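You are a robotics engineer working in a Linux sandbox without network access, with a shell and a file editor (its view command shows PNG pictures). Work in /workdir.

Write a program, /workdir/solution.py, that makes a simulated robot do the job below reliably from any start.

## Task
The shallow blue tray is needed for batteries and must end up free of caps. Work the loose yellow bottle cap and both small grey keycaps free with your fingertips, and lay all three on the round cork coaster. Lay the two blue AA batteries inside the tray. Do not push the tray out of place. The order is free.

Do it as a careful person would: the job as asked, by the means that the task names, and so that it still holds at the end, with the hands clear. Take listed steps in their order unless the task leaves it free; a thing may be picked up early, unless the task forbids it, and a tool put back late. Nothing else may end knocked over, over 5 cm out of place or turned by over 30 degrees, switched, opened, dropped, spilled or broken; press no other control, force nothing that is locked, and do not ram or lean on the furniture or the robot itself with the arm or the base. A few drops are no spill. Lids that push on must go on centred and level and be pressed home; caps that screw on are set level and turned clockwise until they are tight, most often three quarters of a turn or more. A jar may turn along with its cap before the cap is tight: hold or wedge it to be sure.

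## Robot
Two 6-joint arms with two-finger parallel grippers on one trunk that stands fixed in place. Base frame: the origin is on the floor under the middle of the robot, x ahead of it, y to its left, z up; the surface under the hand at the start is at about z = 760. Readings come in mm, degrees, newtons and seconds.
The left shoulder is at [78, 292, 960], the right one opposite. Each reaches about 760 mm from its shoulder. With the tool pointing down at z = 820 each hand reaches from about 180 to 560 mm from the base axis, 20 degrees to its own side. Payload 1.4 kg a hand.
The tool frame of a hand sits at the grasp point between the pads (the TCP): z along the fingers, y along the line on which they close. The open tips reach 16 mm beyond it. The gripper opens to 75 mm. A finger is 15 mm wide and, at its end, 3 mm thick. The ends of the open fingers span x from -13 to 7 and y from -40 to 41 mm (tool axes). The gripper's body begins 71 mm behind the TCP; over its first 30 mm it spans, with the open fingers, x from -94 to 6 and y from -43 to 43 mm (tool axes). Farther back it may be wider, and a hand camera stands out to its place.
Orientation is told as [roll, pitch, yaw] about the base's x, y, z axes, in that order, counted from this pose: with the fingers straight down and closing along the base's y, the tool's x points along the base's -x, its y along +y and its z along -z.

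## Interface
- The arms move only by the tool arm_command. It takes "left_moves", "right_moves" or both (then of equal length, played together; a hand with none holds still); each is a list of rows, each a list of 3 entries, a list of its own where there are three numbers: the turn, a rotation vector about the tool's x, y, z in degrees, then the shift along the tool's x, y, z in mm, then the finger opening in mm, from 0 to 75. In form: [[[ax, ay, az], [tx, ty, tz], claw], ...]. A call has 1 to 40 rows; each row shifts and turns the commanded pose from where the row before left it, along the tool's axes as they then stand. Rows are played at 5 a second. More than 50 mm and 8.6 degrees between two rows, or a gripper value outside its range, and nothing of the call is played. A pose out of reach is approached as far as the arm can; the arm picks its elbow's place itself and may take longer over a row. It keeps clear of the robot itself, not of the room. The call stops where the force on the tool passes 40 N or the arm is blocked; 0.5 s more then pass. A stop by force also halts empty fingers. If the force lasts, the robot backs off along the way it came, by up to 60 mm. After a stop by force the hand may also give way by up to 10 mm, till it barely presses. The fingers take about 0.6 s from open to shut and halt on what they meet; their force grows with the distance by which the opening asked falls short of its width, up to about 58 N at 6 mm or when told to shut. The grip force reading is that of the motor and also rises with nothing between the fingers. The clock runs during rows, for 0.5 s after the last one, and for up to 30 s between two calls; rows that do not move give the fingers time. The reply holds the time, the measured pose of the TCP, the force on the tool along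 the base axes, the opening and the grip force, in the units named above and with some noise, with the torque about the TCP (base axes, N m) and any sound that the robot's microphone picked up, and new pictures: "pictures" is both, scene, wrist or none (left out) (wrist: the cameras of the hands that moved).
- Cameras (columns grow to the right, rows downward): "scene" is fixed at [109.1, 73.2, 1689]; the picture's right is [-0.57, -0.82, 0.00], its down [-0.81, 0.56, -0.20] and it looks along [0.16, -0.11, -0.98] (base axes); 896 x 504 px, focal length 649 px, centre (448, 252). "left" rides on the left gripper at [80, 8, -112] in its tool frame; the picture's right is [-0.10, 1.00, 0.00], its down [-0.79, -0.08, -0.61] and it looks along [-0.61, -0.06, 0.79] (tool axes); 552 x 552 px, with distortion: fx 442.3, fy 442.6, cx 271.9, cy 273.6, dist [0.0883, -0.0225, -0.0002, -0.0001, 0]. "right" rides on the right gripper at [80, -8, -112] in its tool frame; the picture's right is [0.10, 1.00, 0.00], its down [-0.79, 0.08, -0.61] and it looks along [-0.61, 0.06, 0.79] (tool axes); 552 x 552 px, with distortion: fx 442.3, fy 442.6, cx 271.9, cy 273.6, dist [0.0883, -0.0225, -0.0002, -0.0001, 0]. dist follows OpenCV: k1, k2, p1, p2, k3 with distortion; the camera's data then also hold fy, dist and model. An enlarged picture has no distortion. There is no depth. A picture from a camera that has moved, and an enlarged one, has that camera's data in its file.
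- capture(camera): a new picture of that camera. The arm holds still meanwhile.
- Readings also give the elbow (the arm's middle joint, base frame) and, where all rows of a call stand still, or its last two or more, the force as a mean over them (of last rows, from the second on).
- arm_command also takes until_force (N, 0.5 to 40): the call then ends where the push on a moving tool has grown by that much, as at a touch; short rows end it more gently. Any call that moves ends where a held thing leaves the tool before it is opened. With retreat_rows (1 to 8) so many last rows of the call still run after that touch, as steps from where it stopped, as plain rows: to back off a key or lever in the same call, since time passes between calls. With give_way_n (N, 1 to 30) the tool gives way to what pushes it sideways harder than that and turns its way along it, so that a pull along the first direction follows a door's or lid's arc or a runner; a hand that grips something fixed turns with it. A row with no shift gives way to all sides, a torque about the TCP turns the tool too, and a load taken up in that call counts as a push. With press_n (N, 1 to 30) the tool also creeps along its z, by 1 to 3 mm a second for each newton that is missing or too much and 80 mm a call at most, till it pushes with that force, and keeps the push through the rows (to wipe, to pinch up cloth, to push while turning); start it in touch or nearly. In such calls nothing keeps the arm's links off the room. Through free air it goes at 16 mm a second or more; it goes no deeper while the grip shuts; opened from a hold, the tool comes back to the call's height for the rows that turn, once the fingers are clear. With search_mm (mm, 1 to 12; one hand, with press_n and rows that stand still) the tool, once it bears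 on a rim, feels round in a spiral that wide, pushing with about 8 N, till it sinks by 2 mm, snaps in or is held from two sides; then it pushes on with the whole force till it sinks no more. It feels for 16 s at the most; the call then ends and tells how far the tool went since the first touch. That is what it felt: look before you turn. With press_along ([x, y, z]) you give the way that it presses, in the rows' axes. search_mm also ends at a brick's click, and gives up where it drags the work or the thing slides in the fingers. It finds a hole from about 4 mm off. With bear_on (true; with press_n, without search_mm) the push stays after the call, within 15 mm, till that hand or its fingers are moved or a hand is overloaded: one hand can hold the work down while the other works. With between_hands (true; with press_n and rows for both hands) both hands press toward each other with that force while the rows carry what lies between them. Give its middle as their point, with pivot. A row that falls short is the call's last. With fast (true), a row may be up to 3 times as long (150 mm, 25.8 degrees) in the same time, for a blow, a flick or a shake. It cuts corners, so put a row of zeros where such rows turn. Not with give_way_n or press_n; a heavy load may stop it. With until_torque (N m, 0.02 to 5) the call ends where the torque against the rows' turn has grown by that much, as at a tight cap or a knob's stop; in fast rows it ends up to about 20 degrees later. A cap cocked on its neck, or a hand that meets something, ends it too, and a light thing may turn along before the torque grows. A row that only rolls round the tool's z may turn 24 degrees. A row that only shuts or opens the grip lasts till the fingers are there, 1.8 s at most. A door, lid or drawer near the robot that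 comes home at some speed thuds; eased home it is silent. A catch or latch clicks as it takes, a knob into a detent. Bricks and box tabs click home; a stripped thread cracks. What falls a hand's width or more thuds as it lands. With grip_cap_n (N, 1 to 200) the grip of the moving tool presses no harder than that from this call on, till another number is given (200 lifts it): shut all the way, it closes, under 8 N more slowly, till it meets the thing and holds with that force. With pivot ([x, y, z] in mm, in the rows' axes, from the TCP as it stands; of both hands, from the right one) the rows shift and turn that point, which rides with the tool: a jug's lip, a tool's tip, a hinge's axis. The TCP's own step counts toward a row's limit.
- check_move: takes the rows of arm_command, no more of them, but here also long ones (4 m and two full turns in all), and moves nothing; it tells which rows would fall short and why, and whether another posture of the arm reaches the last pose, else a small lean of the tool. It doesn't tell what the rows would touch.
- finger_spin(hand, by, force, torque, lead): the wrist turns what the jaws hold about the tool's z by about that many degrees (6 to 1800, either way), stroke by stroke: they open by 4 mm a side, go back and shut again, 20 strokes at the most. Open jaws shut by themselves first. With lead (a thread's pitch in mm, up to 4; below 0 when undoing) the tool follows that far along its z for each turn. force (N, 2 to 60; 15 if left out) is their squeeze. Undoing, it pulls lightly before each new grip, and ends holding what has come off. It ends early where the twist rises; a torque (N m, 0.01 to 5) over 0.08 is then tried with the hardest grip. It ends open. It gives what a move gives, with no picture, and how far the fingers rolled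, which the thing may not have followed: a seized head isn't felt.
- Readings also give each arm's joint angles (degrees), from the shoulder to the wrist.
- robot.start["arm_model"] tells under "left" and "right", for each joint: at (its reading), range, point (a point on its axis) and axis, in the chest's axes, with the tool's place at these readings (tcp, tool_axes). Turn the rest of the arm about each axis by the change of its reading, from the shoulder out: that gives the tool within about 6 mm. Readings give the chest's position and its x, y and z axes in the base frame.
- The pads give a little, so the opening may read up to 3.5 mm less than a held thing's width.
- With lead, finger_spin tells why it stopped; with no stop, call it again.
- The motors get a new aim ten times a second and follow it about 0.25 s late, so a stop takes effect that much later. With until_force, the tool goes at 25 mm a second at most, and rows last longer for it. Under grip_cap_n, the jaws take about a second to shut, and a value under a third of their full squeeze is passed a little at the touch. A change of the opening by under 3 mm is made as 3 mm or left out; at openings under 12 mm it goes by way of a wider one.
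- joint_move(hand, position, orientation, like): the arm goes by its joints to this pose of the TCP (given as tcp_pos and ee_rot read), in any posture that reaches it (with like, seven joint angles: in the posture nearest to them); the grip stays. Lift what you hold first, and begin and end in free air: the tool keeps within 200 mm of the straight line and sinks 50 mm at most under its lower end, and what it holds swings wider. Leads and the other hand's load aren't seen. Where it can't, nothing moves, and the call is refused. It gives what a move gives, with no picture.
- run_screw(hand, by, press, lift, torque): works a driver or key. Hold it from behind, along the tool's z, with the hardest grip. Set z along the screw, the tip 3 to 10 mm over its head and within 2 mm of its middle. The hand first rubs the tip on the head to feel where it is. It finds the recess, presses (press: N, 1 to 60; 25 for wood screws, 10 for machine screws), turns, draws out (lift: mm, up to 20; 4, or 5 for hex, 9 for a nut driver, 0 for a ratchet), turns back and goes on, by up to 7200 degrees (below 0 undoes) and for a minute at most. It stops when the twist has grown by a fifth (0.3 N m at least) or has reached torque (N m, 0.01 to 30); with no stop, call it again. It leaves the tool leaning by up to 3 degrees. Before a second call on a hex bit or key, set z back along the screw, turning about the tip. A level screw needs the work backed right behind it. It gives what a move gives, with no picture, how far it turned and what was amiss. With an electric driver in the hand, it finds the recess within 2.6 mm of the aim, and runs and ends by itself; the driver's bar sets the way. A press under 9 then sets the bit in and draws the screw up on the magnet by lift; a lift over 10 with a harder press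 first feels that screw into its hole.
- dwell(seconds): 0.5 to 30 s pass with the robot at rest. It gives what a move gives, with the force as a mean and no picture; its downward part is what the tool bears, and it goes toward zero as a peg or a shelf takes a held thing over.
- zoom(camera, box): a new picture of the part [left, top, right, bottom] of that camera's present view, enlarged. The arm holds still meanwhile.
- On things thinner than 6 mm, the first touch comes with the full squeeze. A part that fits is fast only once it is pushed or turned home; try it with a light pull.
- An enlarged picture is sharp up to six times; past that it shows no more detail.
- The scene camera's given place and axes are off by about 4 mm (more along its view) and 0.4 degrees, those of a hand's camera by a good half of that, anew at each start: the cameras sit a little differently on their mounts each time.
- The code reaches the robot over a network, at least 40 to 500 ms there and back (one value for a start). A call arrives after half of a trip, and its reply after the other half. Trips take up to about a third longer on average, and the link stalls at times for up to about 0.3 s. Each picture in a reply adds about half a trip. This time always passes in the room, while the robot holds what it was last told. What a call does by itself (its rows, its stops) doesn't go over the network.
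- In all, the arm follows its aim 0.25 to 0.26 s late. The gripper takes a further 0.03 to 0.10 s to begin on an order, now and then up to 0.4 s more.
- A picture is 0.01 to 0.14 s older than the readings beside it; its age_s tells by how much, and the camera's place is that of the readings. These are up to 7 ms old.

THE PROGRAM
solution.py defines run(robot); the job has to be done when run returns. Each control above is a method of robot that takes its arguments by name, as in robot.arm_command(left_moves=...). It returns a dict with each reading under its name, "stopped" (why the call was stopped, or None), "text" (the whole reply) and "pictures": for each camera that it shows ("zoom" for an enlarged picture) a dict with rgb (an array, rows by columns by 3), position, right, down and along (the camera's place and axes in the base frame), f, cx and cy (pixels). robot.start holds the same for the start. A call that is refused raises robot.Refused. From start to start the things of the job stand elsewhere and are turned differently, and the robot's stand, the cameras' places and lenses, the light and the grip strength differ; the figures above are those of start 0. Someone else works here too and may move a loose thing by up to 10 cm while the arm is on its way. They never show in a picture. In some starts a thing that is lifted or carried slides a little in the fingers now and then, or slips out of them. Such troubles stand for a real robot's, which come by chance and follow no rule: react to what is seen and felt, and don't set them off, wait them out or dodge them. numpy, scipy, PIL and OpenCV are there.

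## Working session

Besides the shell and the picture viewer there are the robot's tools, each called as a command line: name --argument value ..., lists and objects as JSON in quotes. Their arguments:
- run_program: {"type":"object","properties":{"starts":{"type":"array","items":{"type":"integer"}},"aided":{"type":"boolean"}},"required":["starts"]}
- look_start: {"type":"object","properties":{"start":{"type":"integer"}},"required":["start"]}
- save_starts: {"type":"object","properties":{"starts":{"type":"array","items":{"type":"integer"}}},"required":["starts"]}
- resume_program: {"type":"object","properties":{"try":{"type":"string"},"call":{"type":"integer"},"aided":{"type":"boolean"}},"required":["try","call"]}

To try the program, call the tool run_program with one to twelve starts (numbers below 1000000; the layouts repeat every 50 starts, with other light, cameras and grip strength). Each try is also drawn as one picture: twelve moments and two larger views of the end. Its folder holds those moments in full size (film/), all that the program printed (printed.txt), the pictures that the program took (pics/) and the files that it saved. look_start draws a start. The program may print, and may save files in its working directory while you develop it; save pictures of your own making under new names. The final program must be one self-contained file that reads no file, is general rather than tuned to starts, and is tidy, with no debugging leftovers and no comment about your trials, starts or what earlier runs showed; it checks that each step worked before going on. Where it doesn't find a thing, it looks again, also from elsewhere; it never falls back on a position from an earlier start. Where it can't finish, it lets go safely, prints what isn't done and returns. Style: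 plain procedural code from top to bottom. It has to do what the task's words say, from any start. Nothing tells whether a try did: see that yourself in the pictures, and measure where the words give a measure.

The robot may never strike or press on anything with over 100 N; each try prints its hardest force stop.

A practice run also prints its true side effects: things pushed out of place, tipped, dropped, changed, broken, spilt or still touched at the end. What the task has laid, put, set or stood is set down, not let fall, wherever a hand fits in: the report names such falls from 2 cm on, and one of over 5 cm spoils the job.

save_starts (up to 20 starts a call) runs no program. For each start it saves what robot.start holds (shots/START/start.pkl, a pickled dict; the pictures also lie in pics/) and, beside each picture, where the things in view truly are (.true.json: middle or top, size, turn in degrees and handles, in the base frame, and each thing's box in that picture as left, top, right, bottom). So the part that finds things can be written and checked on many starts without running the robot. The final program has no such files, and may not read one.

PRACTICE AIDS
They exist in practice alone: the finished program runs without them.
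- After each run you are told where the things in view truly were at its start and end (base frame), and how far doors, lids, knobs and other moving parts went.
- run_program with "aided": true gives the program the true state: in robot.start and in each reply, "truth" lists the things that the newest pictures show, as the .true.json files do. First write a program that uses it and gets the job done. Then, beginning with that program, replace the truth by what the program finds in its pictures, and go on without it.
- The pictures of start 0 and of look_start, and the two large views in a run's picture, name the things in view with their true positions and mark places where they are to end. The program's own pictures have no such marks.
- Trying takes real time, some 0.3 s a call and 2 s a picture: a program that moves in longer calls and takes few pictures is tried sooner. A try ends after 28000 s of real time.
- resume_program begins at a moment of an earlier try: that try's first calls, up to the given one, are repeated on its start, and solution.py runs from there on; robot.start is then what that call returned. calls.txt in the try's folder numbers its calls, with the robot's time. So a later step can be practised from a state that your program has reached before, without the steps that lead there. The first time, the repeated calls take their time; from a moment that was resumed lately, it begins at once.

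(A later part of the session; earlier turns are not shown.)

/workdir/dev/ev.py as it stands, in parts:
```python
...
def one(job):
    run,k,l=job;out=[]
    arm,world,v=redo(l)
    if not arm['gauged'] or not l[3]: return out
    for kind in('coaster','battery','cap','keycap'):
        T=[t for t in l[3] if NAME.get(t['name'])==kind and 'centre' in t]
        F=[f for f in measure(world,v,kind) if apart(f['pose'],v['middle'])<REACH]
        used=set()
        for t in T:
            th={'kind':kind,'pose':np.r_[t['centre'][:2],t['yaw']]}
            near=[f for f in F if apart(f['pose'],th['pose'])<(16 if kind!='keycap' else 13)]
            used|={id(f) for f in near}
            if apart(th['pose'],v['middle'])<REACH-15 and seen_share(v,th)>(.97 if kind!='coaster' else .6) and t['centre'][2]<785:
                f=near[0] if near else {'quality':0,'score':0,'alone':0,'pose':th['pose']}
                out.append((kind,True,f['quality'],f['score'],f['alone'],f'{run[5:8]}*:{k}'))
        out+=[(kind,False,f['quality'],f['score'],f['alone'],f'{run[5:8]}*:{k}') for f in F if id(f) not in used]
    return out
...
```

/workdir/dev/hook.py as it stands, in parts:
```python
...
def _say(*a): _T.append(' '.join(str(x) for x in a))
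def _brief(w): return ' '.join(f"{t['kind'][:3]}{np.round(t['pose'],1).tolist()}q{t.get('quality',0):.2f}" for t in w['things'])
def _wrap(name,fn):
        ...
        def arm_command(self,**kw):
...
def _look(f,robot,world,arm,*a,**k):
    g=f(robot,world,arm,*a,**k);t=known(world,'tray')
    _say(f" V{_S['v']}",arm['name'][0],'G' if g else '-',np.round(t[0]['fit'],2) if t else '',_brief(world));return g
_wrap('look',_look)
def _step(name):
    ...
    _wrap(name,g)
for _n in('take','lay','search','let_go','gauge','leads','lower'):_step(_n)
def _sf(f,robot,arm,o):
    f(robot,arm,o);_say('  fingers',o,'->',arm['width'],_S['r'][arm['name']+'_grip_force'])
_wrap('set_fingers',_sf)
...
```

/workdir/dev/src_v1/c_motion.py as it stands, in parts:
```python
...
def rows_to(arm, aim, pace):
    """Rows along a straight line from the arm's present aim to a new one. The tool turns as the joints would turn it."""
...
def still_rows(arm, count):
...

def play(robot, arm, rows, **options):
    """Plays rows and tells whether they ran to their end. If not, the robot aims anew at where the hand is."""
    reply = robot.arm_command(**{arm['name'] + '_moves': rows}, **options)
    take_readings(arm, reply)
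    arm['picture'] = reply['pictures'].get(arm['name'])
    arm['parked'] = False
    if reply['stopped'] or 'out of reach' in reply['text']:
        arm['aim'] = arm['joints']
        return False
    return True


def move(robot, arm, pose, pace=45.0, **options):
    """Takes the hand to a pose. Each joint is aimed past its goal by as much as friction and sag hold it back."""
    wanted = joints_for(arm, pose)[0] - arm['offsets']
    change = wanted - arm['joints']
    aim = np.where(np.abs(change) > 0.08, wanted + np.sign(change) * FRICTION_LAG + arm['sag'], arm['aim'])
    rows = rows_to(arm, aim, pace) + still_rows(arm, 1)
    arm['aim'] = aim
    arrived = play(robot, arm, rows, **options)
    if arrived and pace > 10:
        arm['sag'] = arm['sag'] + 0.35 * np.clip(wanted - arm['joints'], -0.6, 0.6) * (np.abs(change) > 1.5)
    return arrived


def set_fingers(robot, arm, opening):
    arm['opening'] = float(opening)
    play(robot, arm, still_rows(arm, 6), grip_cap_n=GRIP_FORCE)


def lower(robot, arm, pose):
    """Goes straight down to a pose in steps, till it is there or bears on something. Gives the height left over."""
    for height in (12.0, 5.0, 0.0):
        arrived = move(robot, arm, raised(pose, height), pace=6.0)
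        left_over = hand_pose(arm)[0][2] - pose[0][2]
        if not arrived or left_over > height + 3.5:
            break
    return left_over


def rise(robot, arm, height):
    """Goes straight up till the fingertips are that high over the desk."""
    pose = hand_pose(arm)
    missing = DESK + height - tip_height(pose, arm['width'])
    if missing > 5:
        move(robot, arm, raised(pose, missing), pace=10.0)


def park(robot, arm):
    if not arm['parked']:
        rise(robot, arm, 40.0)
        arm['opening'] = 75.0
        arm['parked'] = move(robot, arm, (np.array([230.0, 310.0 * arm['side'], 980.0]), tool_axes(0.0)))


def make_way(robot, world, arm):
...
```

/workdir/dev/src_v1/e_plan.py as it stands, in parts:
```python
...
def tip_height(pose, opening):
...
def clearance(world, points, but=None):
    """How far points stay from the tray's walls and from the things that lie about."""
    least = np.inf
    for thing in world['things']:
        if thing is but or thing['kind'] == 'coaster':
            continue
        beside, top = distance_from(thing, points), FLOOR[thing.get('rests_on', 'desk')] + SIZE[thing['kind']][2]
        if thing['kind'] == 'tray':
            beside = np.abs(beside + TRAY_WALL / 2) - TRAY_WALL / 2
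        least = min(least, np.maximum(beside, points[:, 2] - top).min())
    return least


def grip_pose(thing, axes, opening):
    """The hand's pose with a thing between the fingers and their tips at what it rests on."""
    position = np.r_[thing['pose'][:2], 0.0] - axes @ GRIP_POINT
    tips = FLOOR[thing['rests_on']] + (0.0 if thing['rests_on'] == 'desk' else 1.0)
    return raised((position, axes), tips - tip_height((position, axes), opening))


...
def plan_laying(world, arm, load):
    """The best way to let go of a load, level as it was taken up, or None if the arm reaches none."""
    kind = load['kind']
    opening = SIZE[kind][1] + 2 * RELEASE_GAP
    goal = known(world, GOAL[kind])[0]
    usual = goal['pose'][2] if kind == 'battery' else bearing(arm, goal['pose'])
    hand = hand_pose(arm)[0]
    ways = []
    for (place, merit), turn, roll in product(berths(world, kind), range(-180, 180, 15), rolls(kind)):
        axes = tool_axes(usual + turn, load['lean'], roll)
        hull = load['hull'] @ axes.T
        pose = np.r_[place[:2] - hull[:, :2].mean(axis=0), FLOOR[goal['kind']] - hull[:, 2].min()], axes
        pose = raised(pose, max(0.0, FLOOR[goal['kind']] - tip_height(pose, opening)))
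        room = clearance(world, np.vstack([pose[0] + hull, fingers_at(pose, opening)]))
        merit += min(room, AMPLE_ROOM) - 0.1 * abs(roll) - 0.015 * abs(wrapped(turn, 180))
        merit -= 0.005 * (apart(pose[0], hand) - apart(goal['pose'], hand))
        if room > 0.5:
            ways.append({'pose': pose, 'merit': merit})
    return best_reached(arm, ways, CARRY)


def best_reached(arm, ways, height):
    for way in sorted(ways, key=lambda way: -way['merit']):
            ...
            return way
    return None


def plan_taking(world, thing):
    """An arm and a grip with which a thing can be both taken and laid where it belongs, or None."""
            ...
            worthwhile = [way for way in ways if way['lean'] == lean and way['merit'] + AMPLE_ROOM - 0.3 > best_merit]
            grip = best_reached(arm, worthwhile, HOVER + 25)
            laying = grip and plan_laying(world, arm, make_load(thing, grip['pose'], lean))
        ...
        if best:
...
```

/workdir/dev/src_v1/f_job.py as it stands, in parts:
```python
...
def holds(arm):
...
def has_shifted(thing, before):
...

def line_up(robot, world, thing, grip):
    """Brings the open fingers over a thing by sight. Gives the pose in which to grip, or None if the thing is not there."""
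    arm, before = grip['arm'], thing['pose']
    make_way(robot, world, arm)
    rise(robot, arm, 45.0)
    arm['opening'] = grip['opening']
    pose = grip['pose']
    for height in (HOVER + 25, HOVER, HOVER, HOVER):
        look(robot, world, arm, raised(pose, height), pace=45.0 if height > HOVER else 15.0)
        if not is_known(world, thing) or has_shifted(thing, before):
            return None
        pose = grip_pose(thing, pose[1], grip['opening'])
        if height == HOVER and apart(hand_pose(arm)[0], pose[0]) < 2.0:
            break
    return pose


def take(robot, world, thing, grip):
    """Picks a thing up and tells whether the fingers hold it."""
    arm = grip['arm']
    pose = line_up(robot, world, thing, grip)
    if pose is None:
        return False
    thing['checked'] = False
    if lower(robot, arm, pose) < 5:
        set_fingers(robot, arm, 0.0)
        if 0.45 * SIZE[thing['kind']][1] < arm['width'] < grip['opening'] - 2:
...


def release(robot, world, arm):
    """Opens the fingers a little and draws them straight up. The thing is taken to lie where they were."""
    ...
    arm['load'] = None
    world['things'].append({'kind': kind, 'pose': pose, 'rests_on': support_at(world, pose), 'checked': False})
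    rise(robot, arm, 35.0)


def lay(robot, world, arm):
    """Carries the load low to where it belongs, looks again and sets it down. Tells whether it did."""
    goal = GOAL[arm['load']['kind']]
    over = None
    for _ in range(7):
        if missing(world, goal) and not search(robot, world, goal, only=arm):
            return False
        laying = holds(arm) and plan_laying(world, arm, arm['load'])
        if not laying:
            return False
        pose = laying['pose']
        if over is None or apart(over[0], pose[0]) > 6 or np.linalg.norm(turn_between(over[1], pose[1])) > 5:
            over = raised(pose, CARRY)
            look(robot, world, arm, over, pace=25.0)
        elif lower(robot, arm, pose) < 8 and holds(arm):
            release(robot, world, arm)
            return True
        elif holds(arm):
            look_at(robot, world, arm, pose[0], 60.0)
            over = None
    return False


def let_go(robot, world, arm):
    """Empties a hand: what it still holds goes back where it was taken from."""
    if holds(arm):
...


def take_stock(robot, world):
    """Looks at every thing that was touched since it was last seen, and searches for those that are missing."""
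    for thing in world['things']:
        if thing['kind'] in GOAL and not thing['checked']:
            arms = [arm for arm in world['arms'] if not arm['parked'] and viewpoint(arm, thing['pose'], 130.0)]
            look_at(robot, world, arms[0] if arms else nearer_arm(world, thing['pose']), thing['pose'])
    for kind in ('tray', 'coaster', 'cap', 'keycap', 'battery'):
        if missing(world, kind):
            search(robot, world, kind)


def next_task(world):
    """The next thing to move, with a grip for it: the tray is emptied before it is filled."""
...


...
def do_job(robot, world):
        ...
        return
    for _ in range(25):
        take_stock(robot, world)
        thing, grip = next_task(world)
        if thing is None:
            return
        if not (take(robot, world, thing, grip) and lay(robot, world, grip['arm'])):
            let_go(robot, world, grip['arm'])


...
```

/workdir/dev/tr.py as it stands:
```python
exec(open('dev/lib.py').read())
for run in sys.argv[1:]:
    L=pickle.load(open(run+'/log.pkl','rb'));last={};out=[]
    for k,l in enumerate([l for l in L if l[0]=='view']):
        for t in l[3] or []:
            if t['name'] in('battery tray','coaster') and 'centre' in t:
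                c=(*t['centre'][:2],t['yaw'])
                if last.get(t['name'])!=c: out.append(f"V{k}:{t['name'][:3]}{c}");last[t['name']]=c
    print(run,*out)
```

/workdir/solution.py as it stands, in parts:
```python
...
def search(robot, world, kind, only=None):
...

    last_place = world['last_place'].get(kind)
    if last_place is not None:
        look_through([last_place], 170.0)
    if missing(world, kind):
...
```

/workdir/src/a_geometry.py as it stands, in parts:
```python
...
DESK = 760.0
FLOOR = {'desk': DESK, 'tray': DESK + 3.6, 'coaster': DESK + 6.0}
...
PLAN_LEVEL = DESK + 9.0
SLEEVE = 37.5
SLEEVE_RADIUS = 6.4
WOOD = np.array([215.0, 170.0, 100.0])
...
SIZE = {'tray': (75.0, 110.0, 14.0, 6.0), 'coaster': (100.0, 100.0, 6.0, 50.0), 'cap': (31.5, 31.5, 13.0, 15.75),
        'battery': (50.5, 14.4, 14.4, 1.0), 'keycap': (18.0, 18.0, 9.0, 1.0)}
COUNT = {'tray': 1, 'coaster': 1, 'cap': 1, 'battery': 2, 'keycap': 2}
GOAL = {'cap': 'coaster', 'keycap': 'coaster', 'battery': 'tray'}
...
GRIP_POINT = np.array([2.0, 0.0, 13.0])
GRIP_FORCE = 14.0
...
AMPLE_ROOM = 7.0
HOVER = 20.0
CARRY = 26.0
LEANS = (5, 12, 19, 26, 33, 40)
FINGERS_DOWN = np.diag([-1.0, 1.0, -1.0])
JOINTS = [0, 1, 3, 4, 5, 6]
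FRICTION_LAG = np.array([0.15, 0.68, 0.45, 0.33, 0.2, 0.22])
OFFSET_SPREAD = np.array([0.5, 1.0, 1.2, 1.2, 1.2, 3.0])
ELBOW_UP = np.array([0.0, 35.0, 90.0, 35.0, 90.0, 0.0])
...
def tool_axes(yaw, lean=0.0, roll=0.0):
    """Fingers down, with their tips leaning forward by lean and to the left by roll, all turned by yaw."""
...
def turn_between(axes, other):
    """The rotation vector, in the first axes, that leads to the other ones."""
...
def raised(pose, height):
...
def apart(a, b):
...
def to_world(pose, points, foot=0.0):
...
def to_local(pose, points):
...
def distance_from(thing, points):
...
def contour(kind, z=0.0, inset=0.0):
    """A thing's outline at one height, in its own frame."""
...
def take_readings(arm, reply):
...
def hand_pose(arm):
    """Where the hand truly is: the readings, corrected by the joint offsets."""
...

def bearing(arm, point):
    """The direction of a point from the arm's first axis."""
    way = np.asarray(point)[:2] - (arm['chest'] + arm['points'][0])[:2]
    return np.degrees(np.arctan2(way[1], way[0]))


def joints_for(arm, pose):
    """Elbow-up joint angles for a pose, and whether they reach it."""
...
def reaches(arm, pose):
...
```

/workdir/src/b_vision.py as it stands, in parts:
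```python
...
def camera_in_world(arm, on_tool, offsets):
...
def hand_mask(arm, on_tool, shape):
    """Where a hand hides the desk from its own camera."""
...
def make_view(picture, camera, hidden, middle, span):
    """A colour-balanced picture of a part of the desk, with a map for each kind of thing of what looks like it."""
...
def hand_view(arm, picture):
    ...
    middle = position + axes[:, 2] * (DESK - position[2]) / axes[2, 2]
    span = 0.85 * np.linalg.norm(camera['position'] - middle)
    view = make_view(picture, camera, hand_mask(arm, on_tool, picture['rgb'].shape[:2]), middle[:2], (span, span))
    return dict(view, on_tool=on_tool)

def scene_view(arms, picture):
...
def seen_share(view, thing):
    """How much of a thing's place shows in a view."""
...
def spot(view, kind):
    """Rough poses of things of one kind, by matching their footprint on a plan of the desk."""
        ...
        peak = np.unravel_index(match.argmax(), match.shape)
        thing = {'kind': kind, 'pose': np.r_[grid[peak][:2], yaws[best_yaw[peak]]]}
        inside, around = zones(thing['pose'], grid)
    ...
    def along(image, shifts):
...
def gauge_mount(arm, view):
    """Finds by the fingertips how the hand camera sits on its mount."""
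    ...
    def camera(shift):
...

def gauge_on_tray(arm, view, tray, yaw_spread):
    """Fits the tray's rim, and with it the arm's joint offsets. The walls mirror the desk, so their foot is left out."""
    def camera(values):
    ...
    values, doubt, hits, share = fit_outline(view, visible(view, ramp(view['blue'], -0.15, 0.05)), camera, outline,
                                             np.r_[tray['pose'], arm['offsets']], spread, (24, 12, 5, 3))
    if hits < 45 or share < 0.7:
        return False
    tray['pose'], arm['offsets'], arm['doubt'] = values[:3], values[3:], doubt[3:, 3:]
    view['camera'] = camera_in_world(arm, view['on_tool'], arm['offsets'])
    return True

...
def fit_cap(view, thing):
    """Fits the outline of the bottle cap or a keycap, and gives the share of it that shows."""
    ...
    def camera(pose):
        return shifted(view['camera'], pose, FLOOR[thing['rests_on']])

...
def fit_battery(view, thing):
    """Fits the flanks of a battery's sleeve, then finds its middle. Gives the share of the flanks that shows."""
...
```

```bash
cd /workdir && sed -i 's/^SLEEVE_RADIUS = 6.4/SLEEVE_RADIUS = 6.8/' src/a_geometry.py && python - <<'E'
p='src/a_geometry.py';s=open(p).read()
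s=s.replace("HOVER = 20.0\n","TIP_GAP = 2.0\nAPPROACH = 55.0\nHOVER = 20.0\n")
s=s.replace("[:2]\n\n\n\n\ndef bearing","[:2]\n\n\ndef bearing")
s=s.replace("JOINTS = [0, 1, 3, 4, 5, 6]\n","JOINTS = [0, 1, 3, 4, 5, 6]\nFAST, STEADY, SLOW = 45.0, 25.0, 8.0\n")
open(p,'w').write(s)

p='src/c_motion.py';s=open(p).read()
old=s[s.index("def play("):s.index("def park(")]
new='''def play(robot, arm, rows, **options):
    """Plays rows and tells whether they ran to their end. If not, the robot aims anew at where the hand is."""
    gentle = arm['load'] or arm['opening'] == 0
    reply = robot.arm_command(**{arm['name'] + '_moves': rows}, grip_cap_n=GRIP_FORCE if gentle else 200, **options)
    take_readings(arm, reply)
    arm['picture'] = reply['pictures'].get(arm['name'])
    arm['parked'] = False
    if reply['stopped'] or 'out of reach' in reply['text']:
        arm['aim'] = arm['joints']
        return False
    return True


def move(robot, arm, pose, pace=FAST, may_touch=False):
    """Takes the hand to a pose. Each joint is aimed past its goal by as much as friction and sag hold it back."""
    wanted = joints_for(arm, pose)[0] - arm['offsets']
    change = wanted - arm['joints']
    aim = np.where(np.abs(change) > 0.08, wanted + np.sign(change) * FRICTION_LAG + arm['sag'], arm['aim'])
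    rows = rows_to(arm, aim, pace) + still_rows(arm, 1)
    arm['aim'] = aim
    arrived = play(robot, arm, rows)
    if arrived and not may_touch:
        trust = 0.8 * (np.abs(change) > 0.08) if pace <= SLOW else 0.35 * (np.abs(change) > 1.5)
        arm['sag'] = arm['sag'] + trust * np.clip(wanted - arm['joints'], -0.6, 0.6)
    return arrived


def set_fingers(robot, arm, opening):
    """Opens or shuts the fingers. That shakes the joints, so these are first relieved of their lead."""
    aim = arm['aim'] + np.clip(arm['joints'] + arm['sag'] - arm['aim'], -FRICTION_LAG, FRICTION_LAG)
    rows = rows_to(arm, aim, SLOW) + still_rows(arm, 2)
    arm['aim'], arm['opening'] = aim, float(opening)
    play(robot, arm, rows + still_rows(arm, 6))


def lower(robot, arm, pose):
    """Goes straight down to a pose in steps, till it is there or bears on something. Gives the height left over."""
    for height in (17.0, 15.0, 13.0):
        move(robot, arm, raised(pose, height), SLOW)
    for _ in range(3):
        if apart(hand_pose(arm)[0], pose[0]) > 1.8:
            move(robot, arm, raised(pose, 13.0), SLOW)
    for height in (7.0, 3.0, 0.0):
        arrived = move(robot, arm, raised(pose, height), SLOW, may_touch=height == 0)
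        left_over = hand_pose(arm)[0][2] - pose[0][2]
        if not arrived or left_over > height + 3.5:
            break
    return left_over


def rise(robot, arm, height):
    """Goes straight up till the fingertips are that high over the desk."""
    pose = hand_pose(arm)
    short = DESK + height - tip_height(pose, arm['width'])
    if short > 5:
        move(robot, arm, raised(pose, short), SLOW)


'''
new=new.replace("(17.0, 15.0, 13.0)","(17.0, 13.0)")
s=s.replace(old,new)
open(p,'w').write(s)

p='src/b_vision.py';s=open(p).read()
s=s.replace("""def gauge_on_tray(arm, view, tray, yaw_spread):
    \"\"\"Fits the tray's rim, and with it the arm's joint offsets. The walls mirror the desk, so their foot is left out.\"\"\"""",
"""def gauge_on_tray(arm, view, guess, yaw_spread):
    \"\"\"Fits the tray's rim and the arm's joint offsets together. Gives the tray's pose, or None if it does not fit.\"\"\"""")
s=s.replace("np.r_[tray['pose'], arm['offsets']], spread","np.r_[guess, arm['offsets']], spread")
s=s.replace("""        return False
    tray['pose'], arm['offsets'], arm['doubt'] = values[:3], values[3:], doubt[3:, 3:]
    view['camera'] = camera_in_world(arm, view['on_tool'], arm['offsets'])
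    return True""","""        return None
    arm['offsets'], arm['doubt'] = values[3:], doubt[3:, 3:]
    view['camera'] = camera_in_world(arm, view['on_tool'], arm['offsets'])
    return values[:3]""")
s=s.replace("""    span = 0.85 * np.linalg.norm(camera['position'] - middle)
    view = make_view(picture, camera, hand_mask(arm, on_tool, picture['rgb'].shape[:2]), middle[:2], (span, span))
    return dict(view, on_tool=on_tool)""","""    sight = 0.55 * np.linalg.norm(camera['position'] - middle)
    hidden = hand_mask(arm, on_tool, picture['rgb'].shape[:2])
    return dict(make_view(picture, camera, hidden, middle[:2], (sight + 60, sight + 60)), on_tool=on_tool, sight=sight)""")
open(p,'w').write(s)
E
cat > src/d_survey.py <<'E'
# ---------------------------------------------------------------- keeping track of things

def known(world, kind):
    return [thing for thing in world['things'] if thing['kind'] == kind]


def missing(world, kind):
    held = [arm for arm in world['arms'] if arm['load'] and arm['load']['kind'] == kind]
    return COUNT[kind] - len(known(world, kind)) - len(held)


def contents(world, holder):
    return [thing for thing in world['things'] if thing['rests_on'] == holder['kind']]


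def forget(world, thing):
    """Drops a thing from the records, along with what lies on it."""
    for other in contents(world, thing) + [thing]:
        world['things'] = [kept for kept in world['things'] if kept is not other]
        world['last_place'][other['kind']] = other['pose'][:2]


def relocate(world, thing, pose):
    """Notes that a thing has just been seen at a pose. What lies on it goes along."""
    for other in contents(world, thing):
        place = to_world(pose, np.r_[to_local(thing['pose'], other['pose']), 0.0])
        other['pose'] = np.r_[place[:2], other['pose'][2] + pose[2] - thing['pose'][2]]
    thing.update(pose=pose, just_seen=True, checked=True)


def support_at(world, pose):
    for thing in known(world, 'tray') + known(world, 'coaster'):
        if distance_from(thing, pose[:2]) < 0:
            return thing['kind']
    return 'desk'


def is_home(world, thing):
    """Whether a thing lies wholly on the coaster or inside the tray, as the job asks."""
    rim = to_world(thing['pose'], contour(thing['kind']))
    return any(distance_from(goal, rim).max() < 0 for goal in known(world, GOAL[thing['kind']]))


def track_tray(world, arm, view):
    """Gauges the arm on the tray if that is in view, and tells whether it was."""
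    for tray in known(world, 'tray'):
        seen = seen_share(view, tray) * (apart(tray['pose'], view['middle']) < view['sight'])
        pose = gauge_on_tray(arm, view, tray['pose'], 1.0 if arm['gauged'] else 8.0) if seen > 0.3 else None
        if pose is not None:
            relocate(world, tray, pose)
            return True
        if seen < 0.6:
            return False
        tray['checked'] = False
    for tray in spot(view, 'tray'):
        likely = tray['seen'] > 0.7 and tray['score'] > 0.4 and tray['alone'] > 0.5
        pose = gauge_on_tray(arm, view, tray['pose'], 8.0) if likely else None
        if pose is not None:
            for old in known(world, 'tray'):
                forget(world, old)
            world['things'].append(tray)
            relocate(world, tray, pose)
            return True
    return False


def measure(world, view, kind):
    """The things of one kind near the middle of a view, each with its exact pose and a quality from 0 to 1."""
    found = []
    for thing in spot(view, kind):
        if thing['seen'] < (0.5 if kind == 'coaster' else 0.85) or apart(thing['pose'], view['middle']) > view['sight']:
            continue
        if kind == 'coaster':
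            thing['quality'] = thing['score'] + 0.15
        else:
            thing['rests_on'] = support_at(world, thing['pose'])
            ray = view['camera']['position'] - [*thing['pose'][:2], PLAN_LEVEL]
            thing['pose'][:2] += ray[:2] / ray[2] * (FLOOR[thing['rests_on']] + SIZE[kind][2] / 2 - PLAN_LEVEL)
            share = fit_battery(view, thing) if kind == 'battery' else fit_cap(view, thing)
            thing['quality'] = min(0.3 * thing['score'] + 0.7 * share, 2 * thing['score'])
        if thing['quality'] > 0.45:
            found.append(thing)
    return sorted(found, key=lambda thing: -thing['quality'])


def is_new(world, thing):
    """Whether a find is sure enough, and is neither part of a known thing nor something refuted before."""
    others = [other for other in world['things'] if other['kind'] in GOAL or other['kind'] == thing['kind']]
    overlaps = any(distance_from(other, thing['pose'][:2]) < 4 for other in others)
    refuted = sum(other['kind'] == thing['kind'] and apart(other['pose'], thing['pose']) < 12
                  for other in world['refuted'])
    sure = thing['quality'] > 0.6 + 0.1 * refuted
    return sure and (thing['kind'] == 'coaster' or thing['alone'] > 0.5 and not overlaps)


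def track(world, view, kind):
    """Updates the known things of a kind from a view, doubts those that should show and don't, and adds missing ones."""
    found = measure(world, view, kind)
    for thing in known(world, kind):
        near = [other for other in found if apart(other['pose'], thing['pose']) < 0.3 * SIZE[kind][0] + 7]
        if near:
            relocate(world, thing, near[0]['pose'])
            thing['rests_on'] = near[0]['rests_on']
        elif apart(thing['pose'], view['middle']) < view['sight'] - 15 and seen_share(view, thing) > 0.97:
            thing['checked'] = False
    last_place = world['last_place'].get(kind, view['middle'])
    for thing in sorted(found, key=lambda thing: apart(thing['pose'], last_place) / 600 - thing['quality']):
        if missing(world, kind) and is_new(world, thing):
            world['things'].append(thing)
            relocate(world, thing, thing['pose'])


def look(robot, world, arm):
    """Learns what a hand's camera shows. Tells whether the tray was gauged."""
    play(robot, arm, still_rows(arm, 1), pictures='wrist')
    if not arm['mount_gauged'] and not arm['load']:
        gauge_mount(arm, hand_view(arm, arm['picture']))
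    for thing in world['things']:
        thing['just_seen'] = False
    view = hand_view(arm, arm['picture'])
    gauged = track_tray(world, arm, view)
    if arm['gauged']:
        for kind in ('coaster', 'battery', 'cap', 'keycap'):
            track(world, view, kind)
    return gauged


def viewpoint(arm, point, distance, twist=0.0, least_lean=0.0):
    """A pose that points the fingers at a place on the desk from some distance, or None if there is none."""
    for lean in np.arange(least_lean, 51.0, 5.0):
        axes = tool_axes(bearing(arm, point) + twist, lean)
        pose = np.array([point[0], point[1], DESK + 8]) - axes @ (GRIP_POINT + [0, 0, distance]), axes
        if reaches(arm, pose):
            return pose
    return None


def look_at(robot, world, arm, point, distance=130.0, twist=0.0, least_lean=0.0):
    pose = viewpoint(arm, point, distance, twist, least_lean)
    if pose is None:
        return False
    make_way(robot, world, arm)
    rise(robot, arm, 35.0)
    if not arm['load']:
        arm['opening'] = 75.0
    move(robot, arm, pose)
    return look(robot, world, arm)


def arm_for(world, point):
    """The arm to look at a place with: a loaded one, one that is out already and reaches it, or else the nearer one."""
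    busy = [arm for arm in world['arms'] if arm['load'] or not arm['parked'] and viewpoint(arm, point, 130.0)]
    return busy[0] if busy else world['arms'][0 if point[1] > 0 else 1]


def inspect(robot, world, thing):
    """Looks straight at a thing, from two sides if need be, and forgets it if it does not show."""
    arm = arm_for(world, thing['pose'])
    thing['checked'] = False
    for twist, least_lean in ((0, 0), (40, 15)):
        look_at(robot, world, arm, thing['pose'], 60.0 if arm['load'] else 120.0, twist, least_lean)
        if thing['checked'] or not any(other is thing for other in world['things']):
            return
    forget(world, thing)
    world['refuted'].append(thing)


def leads(robot, world, kind):
    """Places where the scene camera shows something like the thing, the likeliest first."""
    for arm in world['arms']:
        if not arm['load']:
            park(robot, arm)
    view = scene_view(world['arms'], robot.capture(camera='scene')['pictures']['scene'])
    found = [thing for thing in spot(view, kind) if thing['score'] > 0.25 and thing['alone'] > 0.5]
    return [thing['pose'][:2] for thing in sorted(found, key=lambda thing: -thing['score'] * thing['alone'])]


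def search(robot, world, kind):
    """Looks for missing things of a kind where one last was, where the scene camera suggests, then all over the desk."""
    def look_through(points, distance):
        for point in points:
            if missing(world, kind) and all(apart(point, thing['pose']) > 20 for thing in known(world, kind)):
                look_at(robot, world, arm_for(world, point), point, distance)

    last_place = world['last_place'].get(kind)
    if last_place is not None:
        look_through([last_place], 170.0)
    if missing(world, kind):
        look_through(leads(robot, world, kind), 150.0)
    sweep = [(x, y) for y in (-330, -110, 110, 330) for x in (220, 320, 420, 520, 620)]
    centre = (400, -200 if kind == 'battery' else 100) if last_place is None else last_place
    look_through(sorted(sweep, key=lambda point: apart(point, centre)), 190.0)
    return not missing(world, kind)


def gauge(robot, world, arm):
    """Looks at the tray from three sides, which tells the arm's joint offsets."""
    views = 0
    for twist, least_lean, distance in ((0, 0, 150), (35, 25, 110), (-35, 15, 110), (0, 30, 130), (15, 5, 130)):
        if views < 3 and (known(world, 'tray') or search(robot, world, 'tray')):
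            tray = known(world, 'tray')[0]
            views += look_at(robot, world, arm, tray['pose'], distance, twist, least_lean)
            arm['gauged'] = views > 0
            if not tray['checked'] and any(other is tray for other in world['things']):
                inspect(robot, world, tray)
    return arm['gauged']
E
python - <<'E'
p='/workdir/src/b_vision.py';s=open(p).read()
s=s.replace("thing = {'kind': kind, 'pose': np.r_[grid[peak][:2], yaws[best_yaw[peak]]]}","thing = {'kind': kind, 'pose': np.r_[grid[peak][:2], yaws[best_yaw[peak]]], 'rests_on': 'desk'}")
open(p,'w').write(s)
p='/workdir/src/e_plan.py';s=open(p).read()
s=s.replace("FLOOR[thing.get('rests_on', 'desk')]","FLOOR[thing['rests_on']]")
s=s.replace('''with a thing between the fingers and their tips at what it rests on."""''','''with a thing between the fingers and their tips just clear of what it rests on."""''')
s=s.replace("""    tips = FLOOR[thing['rests_on']] + (0.0 if thing['rests_on'] == 'desk' else 1.0)
    return raised((position, axes), tips - tip_height((position, axes), opening))""","""    return raised((position, axes), FLOOR[thing['rests_on']] + TIP_GAP - tip_height((position, axes), opening))""")
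s=s.replace("max(0.0, FLOOR[goal['kind']] - tip_height(pose, opening))","max(0.5, FLOOR[goal['kind']] + TIP_GAP - tip_height(pose, opening))")
s=s.replace("HOVER + 25","APPROACH")
open(p,'w').write(s)
p='/workdir/src/f_job.py';s=open(p).read()
old=s[s.index("def line_up"):s.index("def take(")]
new='''def line_up(robot, world, thing, grip):
    """Brings the open fingers over a thing by sight. Gives the pose in which to grip, or None if it is not there."""
    arm, before, pose = grip['arm'], thing['pose'], grip['pose']
    make_way(robot, world, arm)
    rise(robot, arm, 45.0)
    arm['opening'] = grip['opening']
    for heights, pace in (((APPROACH,), FAST), (((APPROACH + HOVER) / 2, HOVER), SLOW)):
        for height in heights:
            move(robot, arm, raised(pose, height), pace)
        look(robot, world, arm)
        if not thing['just_seen'] or has_shifted(thing, before):
            return None
        pose = grip_pose(thing, pose[1], grip['opening'])
    return pose


'''
s=s.replace(old,new)
s=s.replace("""    pose = line_up(robot, world, thing, grip)
    if pose is None:
        return False
    thing['checked'] = False
""","""    pose = line_up(robot, world, thing, grip)
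    if pose is None:
        thing['checked'] = thing['just_seen']
        return False
    thing['checked'] = False
""")
s=s.replace("pace=10.0","SLOW").replace("pace=25.0","STEADY")
s=s.replace("'checked': False})","'checked': False})")
old=s[s.index("def lay("):s.index("def let_go")]
new='''def lay(robot, world, arm):
    """Carries the load low to where it belongs, looks again and sets it down. Tells whether it did."""
    kind = GOAL[arm['load']['kind']]
    over = None
    for _ in range(8):
        laying = holds(arm) and search(robot, world, kind) and plan_laying(world, arm, arm['load'])
        if not laying or not holds(arm):
            return False
        pose, goal = laying['pose'], known(world, kind)[0]
        if over is None or apart(over[0], pose[0]) > 6 or np.linalg.norm(turn_between(over[1], pose[1])) > 5:
            over = raised(pose, CARRY)
            move(robot, arm, over, STEADY)
            look(robot, world, arm)
            if goal['just_seen']:
                continue
        elif lower(robot, arm, pose) < 8 and holds(arm):
            release(robot, world, arm)
            return True
        if holds(arm):
            inspect(robot, world, goal)
        over = None
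    return False


'''
s=s.replace(old,new)
old=s[s.index("def take_stock"):s.index("def next_task")]
new='''def take_stock(robot, world):
    """Looks at every thing that was touched or doubted since it was last seen, and searches for the missing ones."""
    for kind in ('tray', 'coaster', 'cap', 'keycap', 'battery'):
        for thing in known(world, kind):
            if not thing['checked']:
                inspect(robot, world, thing)
        search(robot, world, kind)


'''
s=s.replace(old,new)
s=s.replace("""    for _ in range(25):
        take_stock(robot, world)
        thing, grip = next_task(world)
        if thing is None:
            return
        if not (take(robot, world, thing, grip) and lay(robot, world, grip['arm'])):
            let_go(robot, world, grip['arm'])
""","""    reviewed = False
    for _ in range(30):
        take_stock(robot, world)
        thing, grip = next_task(world)
        if thing is None and reviewed:
            return
        reviewed = thing is None
        if reviewed:
            for other in world['things']:
                other['checked'] = other['just_seen']
        elif not (take(robot, world, thing, grip) and lay(robot, world, grip['arm'])):
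            let_go(robot, world, grip['arm'])
""")
open(p,'w').write(s)
p='/workdir/src/d_survey.py';s=open(p).read()
s=s.replace("""    last_place = world['last_place'].get(kind)
    if last_place is not None:
        look_through([last_place], 170.0)""","""    last_place = world['last_place'].get(kind)
    if last_place is not None:
        look_through([last_place], 170.0)""")
open(p,'w').write(s)
p='/workdir/dev/hook.py';s=open(p).read()
s=s.replace("np.round(t[0]['fit'],2) if t else '',","").replace("""{np.round(t['pose'],1).tolist()}q{t.get('quality',0):.2f}\"""","""{np.round(t['pose']).astype(int).tolist()}{'*' if t.get('just_seen') else '' if t.get('checked') else '?'}\"""").replace("for t in w['things'])","for t in w['things']).replace(', ',',')")
s=s.replace("for _n in('take','lay','search','let_go','gauge','leads','lower'):_step(_n)","for _n in('take','lay','let_go','leads','inspect'):_step(_n)")
s=s.replace("f(robot,arm,o);_say('  fingers',o,'->',arm['width'],_S['r'][arm['name']+'_grip_force'])","p=hand_pose(arm)[0];f(robot,arm,o);h=hand_pose(arm);_say('  fingers',round(o,1),'->',arm['width'],_S['r'][arm['name']+'_grip_force'],'shift',h[0]-p,'tips %.1f'%(tip_height(h,arm['width'])-DESK))")
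open(p,'w').write(s)
E
sed -i "s/REACH=globals.*//; s/<REACH-15/<v['sight']-15/; s/<REACH\]/<999]/" dev/ev.py; bash dev/build.sh dev; python -c "import ast;ast.parse(open('solution.py').read())"; cat src/f_job.py | sed -n 1,60p
```

```text
# ---------------------------------------------------------------- the job

def holds(arm):
    return arm['load'] is not None and arm['width'] > 5


def has_shifted(thing, before):
    period = {'cap': 1, 'keycap': 90, 'battery': 180}[thing['kind']]
    return apart(thing['pose'], before) > 8 or abs(wrapped(thing['pose'][2] - before[2], period)) > 7


def line_up(robot, world, thing, grip):
    """Brings the open fingers over a thing by sight. Gives the pose in which to grip, or None if it is not there."""
    arm, before, pose = grip['arm'], thing['pose'], grip['pose']
    make_way(robot, world, arm)
    rise(robot, arm, 45.0)
    arm['opening'] = grip['opening']
    for heights, pace in (((APPROACH,), FAST), (((APPROACH + HOVER) / 2, HOVER), SLOW)):
        for height in heights:
            move(robot, arm, raised(pose, height), pace)
        look(robot, world, arm)
        if not thing['just_seen'] or has_shifted(thing, before):
            return None
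        pose = grip_pose(thing, pose[1], grip['opening'])
    return pose


def take(robot, world, thing, grip):
    """Picks a thing up and tells whether the fingers hold it."""
    arm = grip['arm']
    pose = line_up(robot, world, thing, grip)
    if pose is None:
        thing['checked'] = thing['just_seen']
        return False
    thing['checked'] = False
    if lower(robot, arm, pose) < 5:
        set_fingers(robot, arm, 0.0)
        if 0.45 * SIZE[thing['kind']][1] < arm['width'] < grip['opening'] - 2:
            arm['load'] = make_load(thing, hand_pose(arm), grip['lean'])
            forget(world, thing)
            move(robot, arm, raised(hand_pose(arm), CARRY), SLOW)
            return holds(arm)
        set_fingers(robot, arm, grip['opening'])
    rise(robot, arm, 35.0)
    return False


def release(robot, world, arm):
    """Opens the fingers a little and draws them straight up. The thing is taken to lie where they were."""
    kind = arm['load']['kind']
    position, axes = hand_pose(arm)
    place = position + axes @ arm['load']['hull'].mean(axis=0)
    pose = np.r_[place[:2], np.degrees(np.arctan2(-axes[0, 1], axes[1, 1]))]
    set_fingers(robot, arm, max(arm['width'], SIZE[kind][1]) + 2 * RELEASE_GAP)
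    arm['load'] = None
    world['things'].append({'kind': kind, 'pose': pose, 'rests_on': support_at(world, pose), 'checked': False})
    rise(robot, arm, 35.0)


def lay(robot, world, arm):
```

run_program --starts '[0,1]' --aided true

```text
start 0: the program ran to its end; ended at 321 s after 190 calls; force stops 0; side effects: none; picture: runs/009_start0/film.png
truly, at the start (base frame, mm): lid middle [450.0, -25.0, 770.0], turned 180.0 degrees; coaster middle [374.0, 208.0, 763.0], turned 2.0 degrees; spare w keycap middle [465.0, 28.0, 768.0], turned 180.0 degrees; spare a keycap middle [435.0, 28.0, 768.0], turned 180.0 degrees; alkaline battery middle [410.0, -224.0, 767.0], turned 129.0 degrees; battery tray top [450.0, 0.0, 763.0], turned 180.0 degrees; alkaline battery middle [286.0, -127.0, 767.0], turned -43.0 degrees; battery tray middle [450.0, 0.0, 767.0], turned 180.0 degrees; mobile phone middle [615.0, 37.0, 764.0], turned -156.0 degrees; orange memory stick middle [572.0, -73.0, 764.0], turned -76.0 degrees; teal memory stick middle [564.0, -110.0, 764.0], turned -108.0 degrees; remote dim key middle [582.0, -238.0, 771.0], slid to -0.0 (shut 0.0, open 2.0); light strip remote middle [590.0, -205.0, 765.0], turned 180.0 degrees; remote colour key middle [595.0, -207.0, 771.0], slid to -0.0 (shut 0.0, open 2.0); remote power key middle [607.0, -177.0, 771.0], slid to -0.0 (shut 0.0, open 2.0); microfibre cloth middle [693.0, 345.0, 763.0], its own corners [[799.0, 480.0, 763.0], [561.0, 451.0, 763.0], [586.0, 210.0, 764.0], [829.0, 238.0, 764.0]], 100% lying open
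truly, at the end (base frame, mm): lid middle [386.0, 187.0, 772.0], turned -105.0 degrees; coaster middle [374.0, 208.0, 763.0], turned 2.0 degrees; spare w keycap middle [376.0, 233.0, 770.0], turned 163.0 degrees; spare a keycap middle [345.0, 215.0, 770.0], turned 134.0 degrees; alkaline battery middle [455.0, 21.0, 771.0], turned -179.0 degrees; battery tray top [453.0, 2.0, 763.0], turned -180.0 degrees; alkaline battery middle [457.0, -18.0, 771.0], turned 1.0 degrees; remote dim key middle [582.0, -238.0, 771.0], slid to -0.0 (shut 0.0, open 2.0); battery tray middle [453.0, 2.0, 767.0], turned -180.0 degrees; light strip remote middle [590.0, -205.0, 765.0], turned 180.0 degrees; remote colour key middle [595.0, -207.0, 771.0], slid to -0.0 (shut 0.0, open 2.0)
truly, parts that move: remote dim key slides from 0 (shut) to 2 (open) mm: -0 at the start, -0 to -0 on the way, -0 at the end; remote colour key slides from 0 (shut) to 2 (open) mm: -0 at the start, -0 to -0 on the way, -0 at the end; remote power key slides from 0 (shut) to 2 (open) mm: -0 at the start, -0 to -0 on the way, -0 at the end
Not done: 1 cap not brought to the coaster

start 1: the program ran to its end; ended at 747 s after 380 calls; force stops 4, the hardest at 40 N; side effects: none; picture: runs/009_start1/film.png
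truly, at the start (base frame, mm): lid middle [450.0, 25.0, 770.0], turned 180.0 degrees; coaster middle [323.0, 137.0, 763.0], turned -58.0 degrees; spare w keycap middle [465.0, 78.0, 768.0], turned 180.0 degrees; spare a keycap middle [435.0, 78.0, 768.0], turned 180.0 degrees; alkaline battery middle [387.0, -193.0, 767.0], turned 97.0 degrees; battery tray top [450.0, 50.0, 763.0], turned 180.0 degrees; alkaline battery middle [383.0, -40.0, 767.0], turned -87.0 degrees; battery tray middle [450.0, 50.0, 767.0], turned 180.0 degrees; teal memory stick middle [564.0, -60.0, 764.0], turned -108.0 degrees; remote dim key middle [582.0, -188.0, 771.0], slid to -0.0 (shut 0.0, open 2.0); light strip remote middle [590.0, -155.0, 765.0], turned 180.0 degrees; remote colour key middle [595.0, -157.0, 771.0], slid to -0.0 (shut 0.0, open 2.0); orange memory stick middle [572.0, -23.0, 764.0], turned -76.0 degrees; remote power key middle [607.0, -127.0, 771.0], slid to -0.0 (shut 0.0, open 2.0); mobile phone middle [615.0, 87.0, 764.0], turned -156.0 degrees
truly, at the end (base frame, mm): lid middle [308.0, 120.0, 772.0], turned -122.0 degrees; coaster middle [323.0, 137.0, 763.0], turned -58.0 degrees; spare w keycap middle [297.0, 173.0, 770.0], turned -120.0 degrees; spare a keycap middle [346.0, 133.0, 770.0], turned 148.0 degrees; alkaline battery middle [437.0, 76.0, 771.0], turned -174.0 degrees; battery tray top [439.0, 49.0, 763.0], turned -174.0 degrees; alkaline battery middle [442.0, 31.0, 771.0], turned -175.0 degrees; battery tray middle [439.0, 49.0, 767.0], turned -174.0 degrees; remote dim key middle [582.0, -188.0, 771.0], slid to -0.0 (shut 0.0, open 2.0); light strip remote middle [590.0, -155.0, 765.0], turned 180.0 degrees; remote colour key middle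 [595.0, -157.0, 771.0], slid to -0.0 (shut 0.0, open 2.0); spare drive middle [609.0, -443.0, 763.0], turned 22.0 degrees
truly, parts that move: remote dim key slides from 0 (shut) to 2 (open) mm: -0 at the start, -0 to -0 on the way, -0 at the end; remote colour key slides from 0 (shut) to 2 (open) mm: -0 at the start, -0 to -0 on the way, -0 at the end; remote power key slides from 0 (shut) to 2 (open) mm: -0 at the start, -0 to -0 on the way, -0 at the end; copier power key slides from 0 (shut) to 2 (open) mm: -0 at the start, -0 to -0 on the way, -0 at the end; copier copy key slides from 0 (shut) to 2 (open) mm: -0 at the start, -0 to -0 on the way, -0 at the end; copier erase key slides from 0 (shut) to 2 (open) mm: -0 at the start, -0 to -0 on the way, -0 at the end
Not done: 1 keycap not brought to the coaster
```

```bash
cd /workdir && python dev/tr.py runs/009_start0 runs/009_start1; grep -v ' move ' runs/009_start0/dev.txt | cut -c1-190 | sed -n 1,200p | tail -95
```

```text
runs/009_start0 V0:coa(374.0, 208.0, 2.0) V0:bat(450.0, 0.0, 180.0) V11:bat(453.0, 0.0, -180.0) V15:bat(453.0, 3.0, -180.0) V29:bat(453.0, 2.0, -180.0)
runs/009_start1 V0:coa(323.0, 137.0, -58.0) V0:bat(450.0, 50.0, 180.0) V108:bat(445.0, 49.0, -178.0) V113:bat(438.0, 48.0, -174.0) V114:bat(439.0, 49.0, -174.0)
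 V14 l G tra[456,7,2]* key[470,35,1]* key[440,35,1]* coa[375,216,0] bat[289,-124,-41] bat[407,-209,-49] cap[380,196,0]
  fingers 0.0 -> 16.6 13.8 shift [-0.5  0.7  0.4] tips 5.3
< take True
> lay
 V15 l - tra[456,7,2] key[440,35,1] coa[363,219,0]* bat[289,-124,-41] bat[407,-209,-49] cap[383,196,0]*
 V16 l - tra[456,7,2] key[440,35,1] coa[361,219,0]* bat[289,-124,-41] bat[407,-209,-49] cap[383,197,0]*
  fingers 25.0 -> 24.8 0.1 shift [1.2 0.2 0.4] tips 9.0
< lay True
> inspect keycap
 V17 l - tra[456,7,2] key[440,35,1] coa[373,218,0]* bat[289,-124,-41] bat[407,-209,-49] cap[383,197,0]* key[385,238,-15]?
 V18 l - tra[456,7,2] key[440,35,1] coa[377,219,0]* bat[289,-124,-41] bat[407,-209,-49] cap[384,196,0]* key[388,238,-15]?
< inspect None
 V19 l - tra[456,7,2] key[440,35,1] coa[375,218,0]* bat[289,-124,-41] bat[407,-209,-49] cap[384,197,0]* key[373,242,-16]*
> take keycap left yaw 1 lean 5 open 28.0 merit 3.9
 V20 l G tra[455,9,1]* key[439,36,1]* coa[375,218,0] bat[289,-124,-41] bat[407,-209,-49] cap[384,197,0] key[373,242,-16]
 V21 l G tra[455,9,1]* key[439,36,1]? coa[375,218,0] bat[289,-124,-41] bat[407,-209,-49] cap[384,197,0] key[373,242,-16]
< take False
> let_go
< let_go None
> inspect keycap
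 V22 l G tra[454,8,2]* key[438,35,1]? coa[375,218,0] bat[289,-124,-41] bat[407,-209,-49] cap[384,197,0] key[373,242,-16]
 V23 l G tra[455,10,2]* key[439,37,1]? coa[375,218,0] bat[289,-124,-41] bat[407,-209,-49] cap[384,197,0] key[373,242,-16]
< inspect None
 V24 l G tra[455,11,2]* coa[375,218,0] bat[289,-124,-41] bat[407,-209,-49] cap[384,197,0] key[373,242,-16] key[457,12,86]*
> take keycap left yaw -94 lean 5 open 30.0 merit 5.8
 V25 l G tra[453,7,1]* coa[375,218,0] bat[289,-124,-41] bat[407,-209,-49] cap[384,197,0] key[373,242,-16] key[455,8,86]?
< take False
> let_go
< let_go None
> inspect keycap
 V26 l G tra[456,10,2]* coa[375,218,0] bat[289,-124,-41] bat[407,-209,-49] cap[384,197,0] key[373,242,-16] key[457,12,-2]*
< inspect None
> take keycap left yaw -2 lean 5 open 30.0 merit 5.8
 V27 l G tra[456,10,2]* coa[375,218,0] bat[289,-124,-41] bat[407,-209,-49] cap[384,197,0] key[373,242,-16] key[457,12,86]*
 V28 l G tra[456,10,2]* coa[375,218,0] bat[289,-124,-41] bat[407,-209,-49] cap[384,197,0] key[373,242,-16] key[457,12,-4]*
  fingers 0.0 -> 16.6 10.9 shift [-0.7 -0.5  1.6] tips 6.2
< take True
> lay
 V29 l - tra[456,10,2] coa[366,221,0]* bat[289,-124,-41] bat[407,-209,-49] cap[374,200,0] key[371,241,-15]*
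 V30 l - tra[456,10,2] coa[366,219,0]* bat[289,-124,-41] bat[407,-209,-49] cap[375,199,0] key[371,240,-14]*
  fingers 25.0 -> 25.4 0.0 shift [ 0.  -0.4  0.5] tips 8.5
< lay True
> inspect keycap
 V31 l - tra[456,10,2] coa[369,218,0]* bat[289,-124,-41] bat[407,-209,-49] cap[383,198,0]* key[372,243,-16]* key[342,225,45]*
< inspect None
> take battery right yaw -41 lean 5 open 26.4 merit 5.8
 V32 r - tra[456,10,2] coa[369,218,0] bat[287,-124,-41]* bat[407,-209,-49] cap[383,198,0] key[372,243,-16] key[342,225,45]
 V33 r - tra[456,10,2] coa[369,218,0] bat[287,-124,-40]* bat[407,-209,-49] cap[383,198,0] key[372,243,-16] key[342,225,45]
  fingers 0.0 -> 13.7 13.0 shift [-0.1  0.   0.5] tips 1.9
< take True
> lay
 V34 r G tra[455,6,2]* coa[369,218,0] bat[407,-209,-49] cap[383,198,0] key[372,243,-16] key[342,225,45]
  fingers 21.4 -> 21.6 0.0 shift [0.9 1.  0.3] tips 7.4
< lay True
> inspect battery
 V35 r G tra[456,7,2]* coa[369,218,0] bat[407,-209,-49] cap[383,198,0] key[372,243,-16] key[342,225,45] bat[460,-12,1]*
< inspect None
> take battery right yaw -49 lean 12 open 26.4 merit 5.6
 V36 r - tra[456,7,2] coa[369,218,0] bat[416,-224,-49]* cap[383,198,0] key[372,243,-16] key[342,225,45] bat[460,-12,1]
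< take False
> let_go
< let_go None
> take battery right yaw -49 lean 12 open 26.4 merit 5.6
 V37 r - tra[456,7,2] coa[369,218,0] bat[415,-224,-49]* cap[383,198,0] key[372,243,-16] key[342,225,45] bat[460,-12,1]
 V38 r - tra[456,7,2] coa[369,218,0] bat[414,-222,-49]* cap[383,198,0] key[372,243,-16] key[342,225,45] bat[460,-12,1]
  fingers 0.0 -> 13.4 13.4 shift [ 0.  -0.3  0.2] tips 2.8
< take True
> lay
 V39 r G tra[456,6,2]* coa[369,218,0] cap[383,198,0] key[372,243,-16] key[342,225,45] bat[472,-12,1]*
  fingers 21.4 -> 21.4 0.1 shift [-0.   0.5 -2.4] tips 5.4
< lay True
> inspect battery
 V40 r G tra[457,8,2]* coa[369,218,0] cap[383,198,0] key[372,243,-16] key[342,225,45] bat[461,-9,2]* bat[459,27,1]*
< inspect None
> inspect coaster
 V41 r - tra[457,8,2] coa[355,225,0]* cap[369,205,0]? key[358,250,-16]? key[327,232,45]? bat[461,-9,2] bat[459,27,1]
< inspect None
> inspect cap
 V42 r - tra[457,8,2] coa[347,215,0]* cap[360,195,0]? key[350,239,-16]? key[319,221,45]? bat[461,-9,2] bat[459,27,1]
 V43 r - tra[457,8,2] coa[347,215,0]? cap[360,195,0]? key[350,239,-16]? key[319,221,45]? bat[461,-9,2] bat[459,27,1]
< inspect None
 V44 r - tra[457,8,2] coa[355,227,0]* key[358,252,-16]? key[328,233,45]? bat[461,-9,2] bat[459,27,1] cap[389,196,0]*
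> inspect keycap
 V45 r - tra[457,8,2] coa[372,239,0]* key[375,263,-16]? key[344,245,45]? bat[461,-9,2] bat[459,27,1] cap[405,207,0]?
 V46 r - tra[457,8,2] coa[376,231,0]* key[379,256,-16]? key[348,238,45]? bat[461,-9,2] bat[459,27,1] cap[409,200,0]?
< inspect None
> inspect keycap
 V47 r - tra[457,8,2] coa[359,228,0]* key[331,234,45]? bat[461,-9,2] bat[459,27,1] cap[390,197,0]* key[378,243,-15]*
 V48 r - tra[457,8,2] coa[377,228,0]* key[349,234,45]? bat[461,-9,2] bat[459,27,1] cap[407,196,0] key[396,243,-15]?
< inspect None
 V49 r - tra[457,8,2] coa[355,229,0]* bat[461,-9,2] bat[459,27,1] cap[389,197,0]* key[378,243,-16]* key[346,224,46]*
> let_go
< let_go None
> let_go
< let_go None
```

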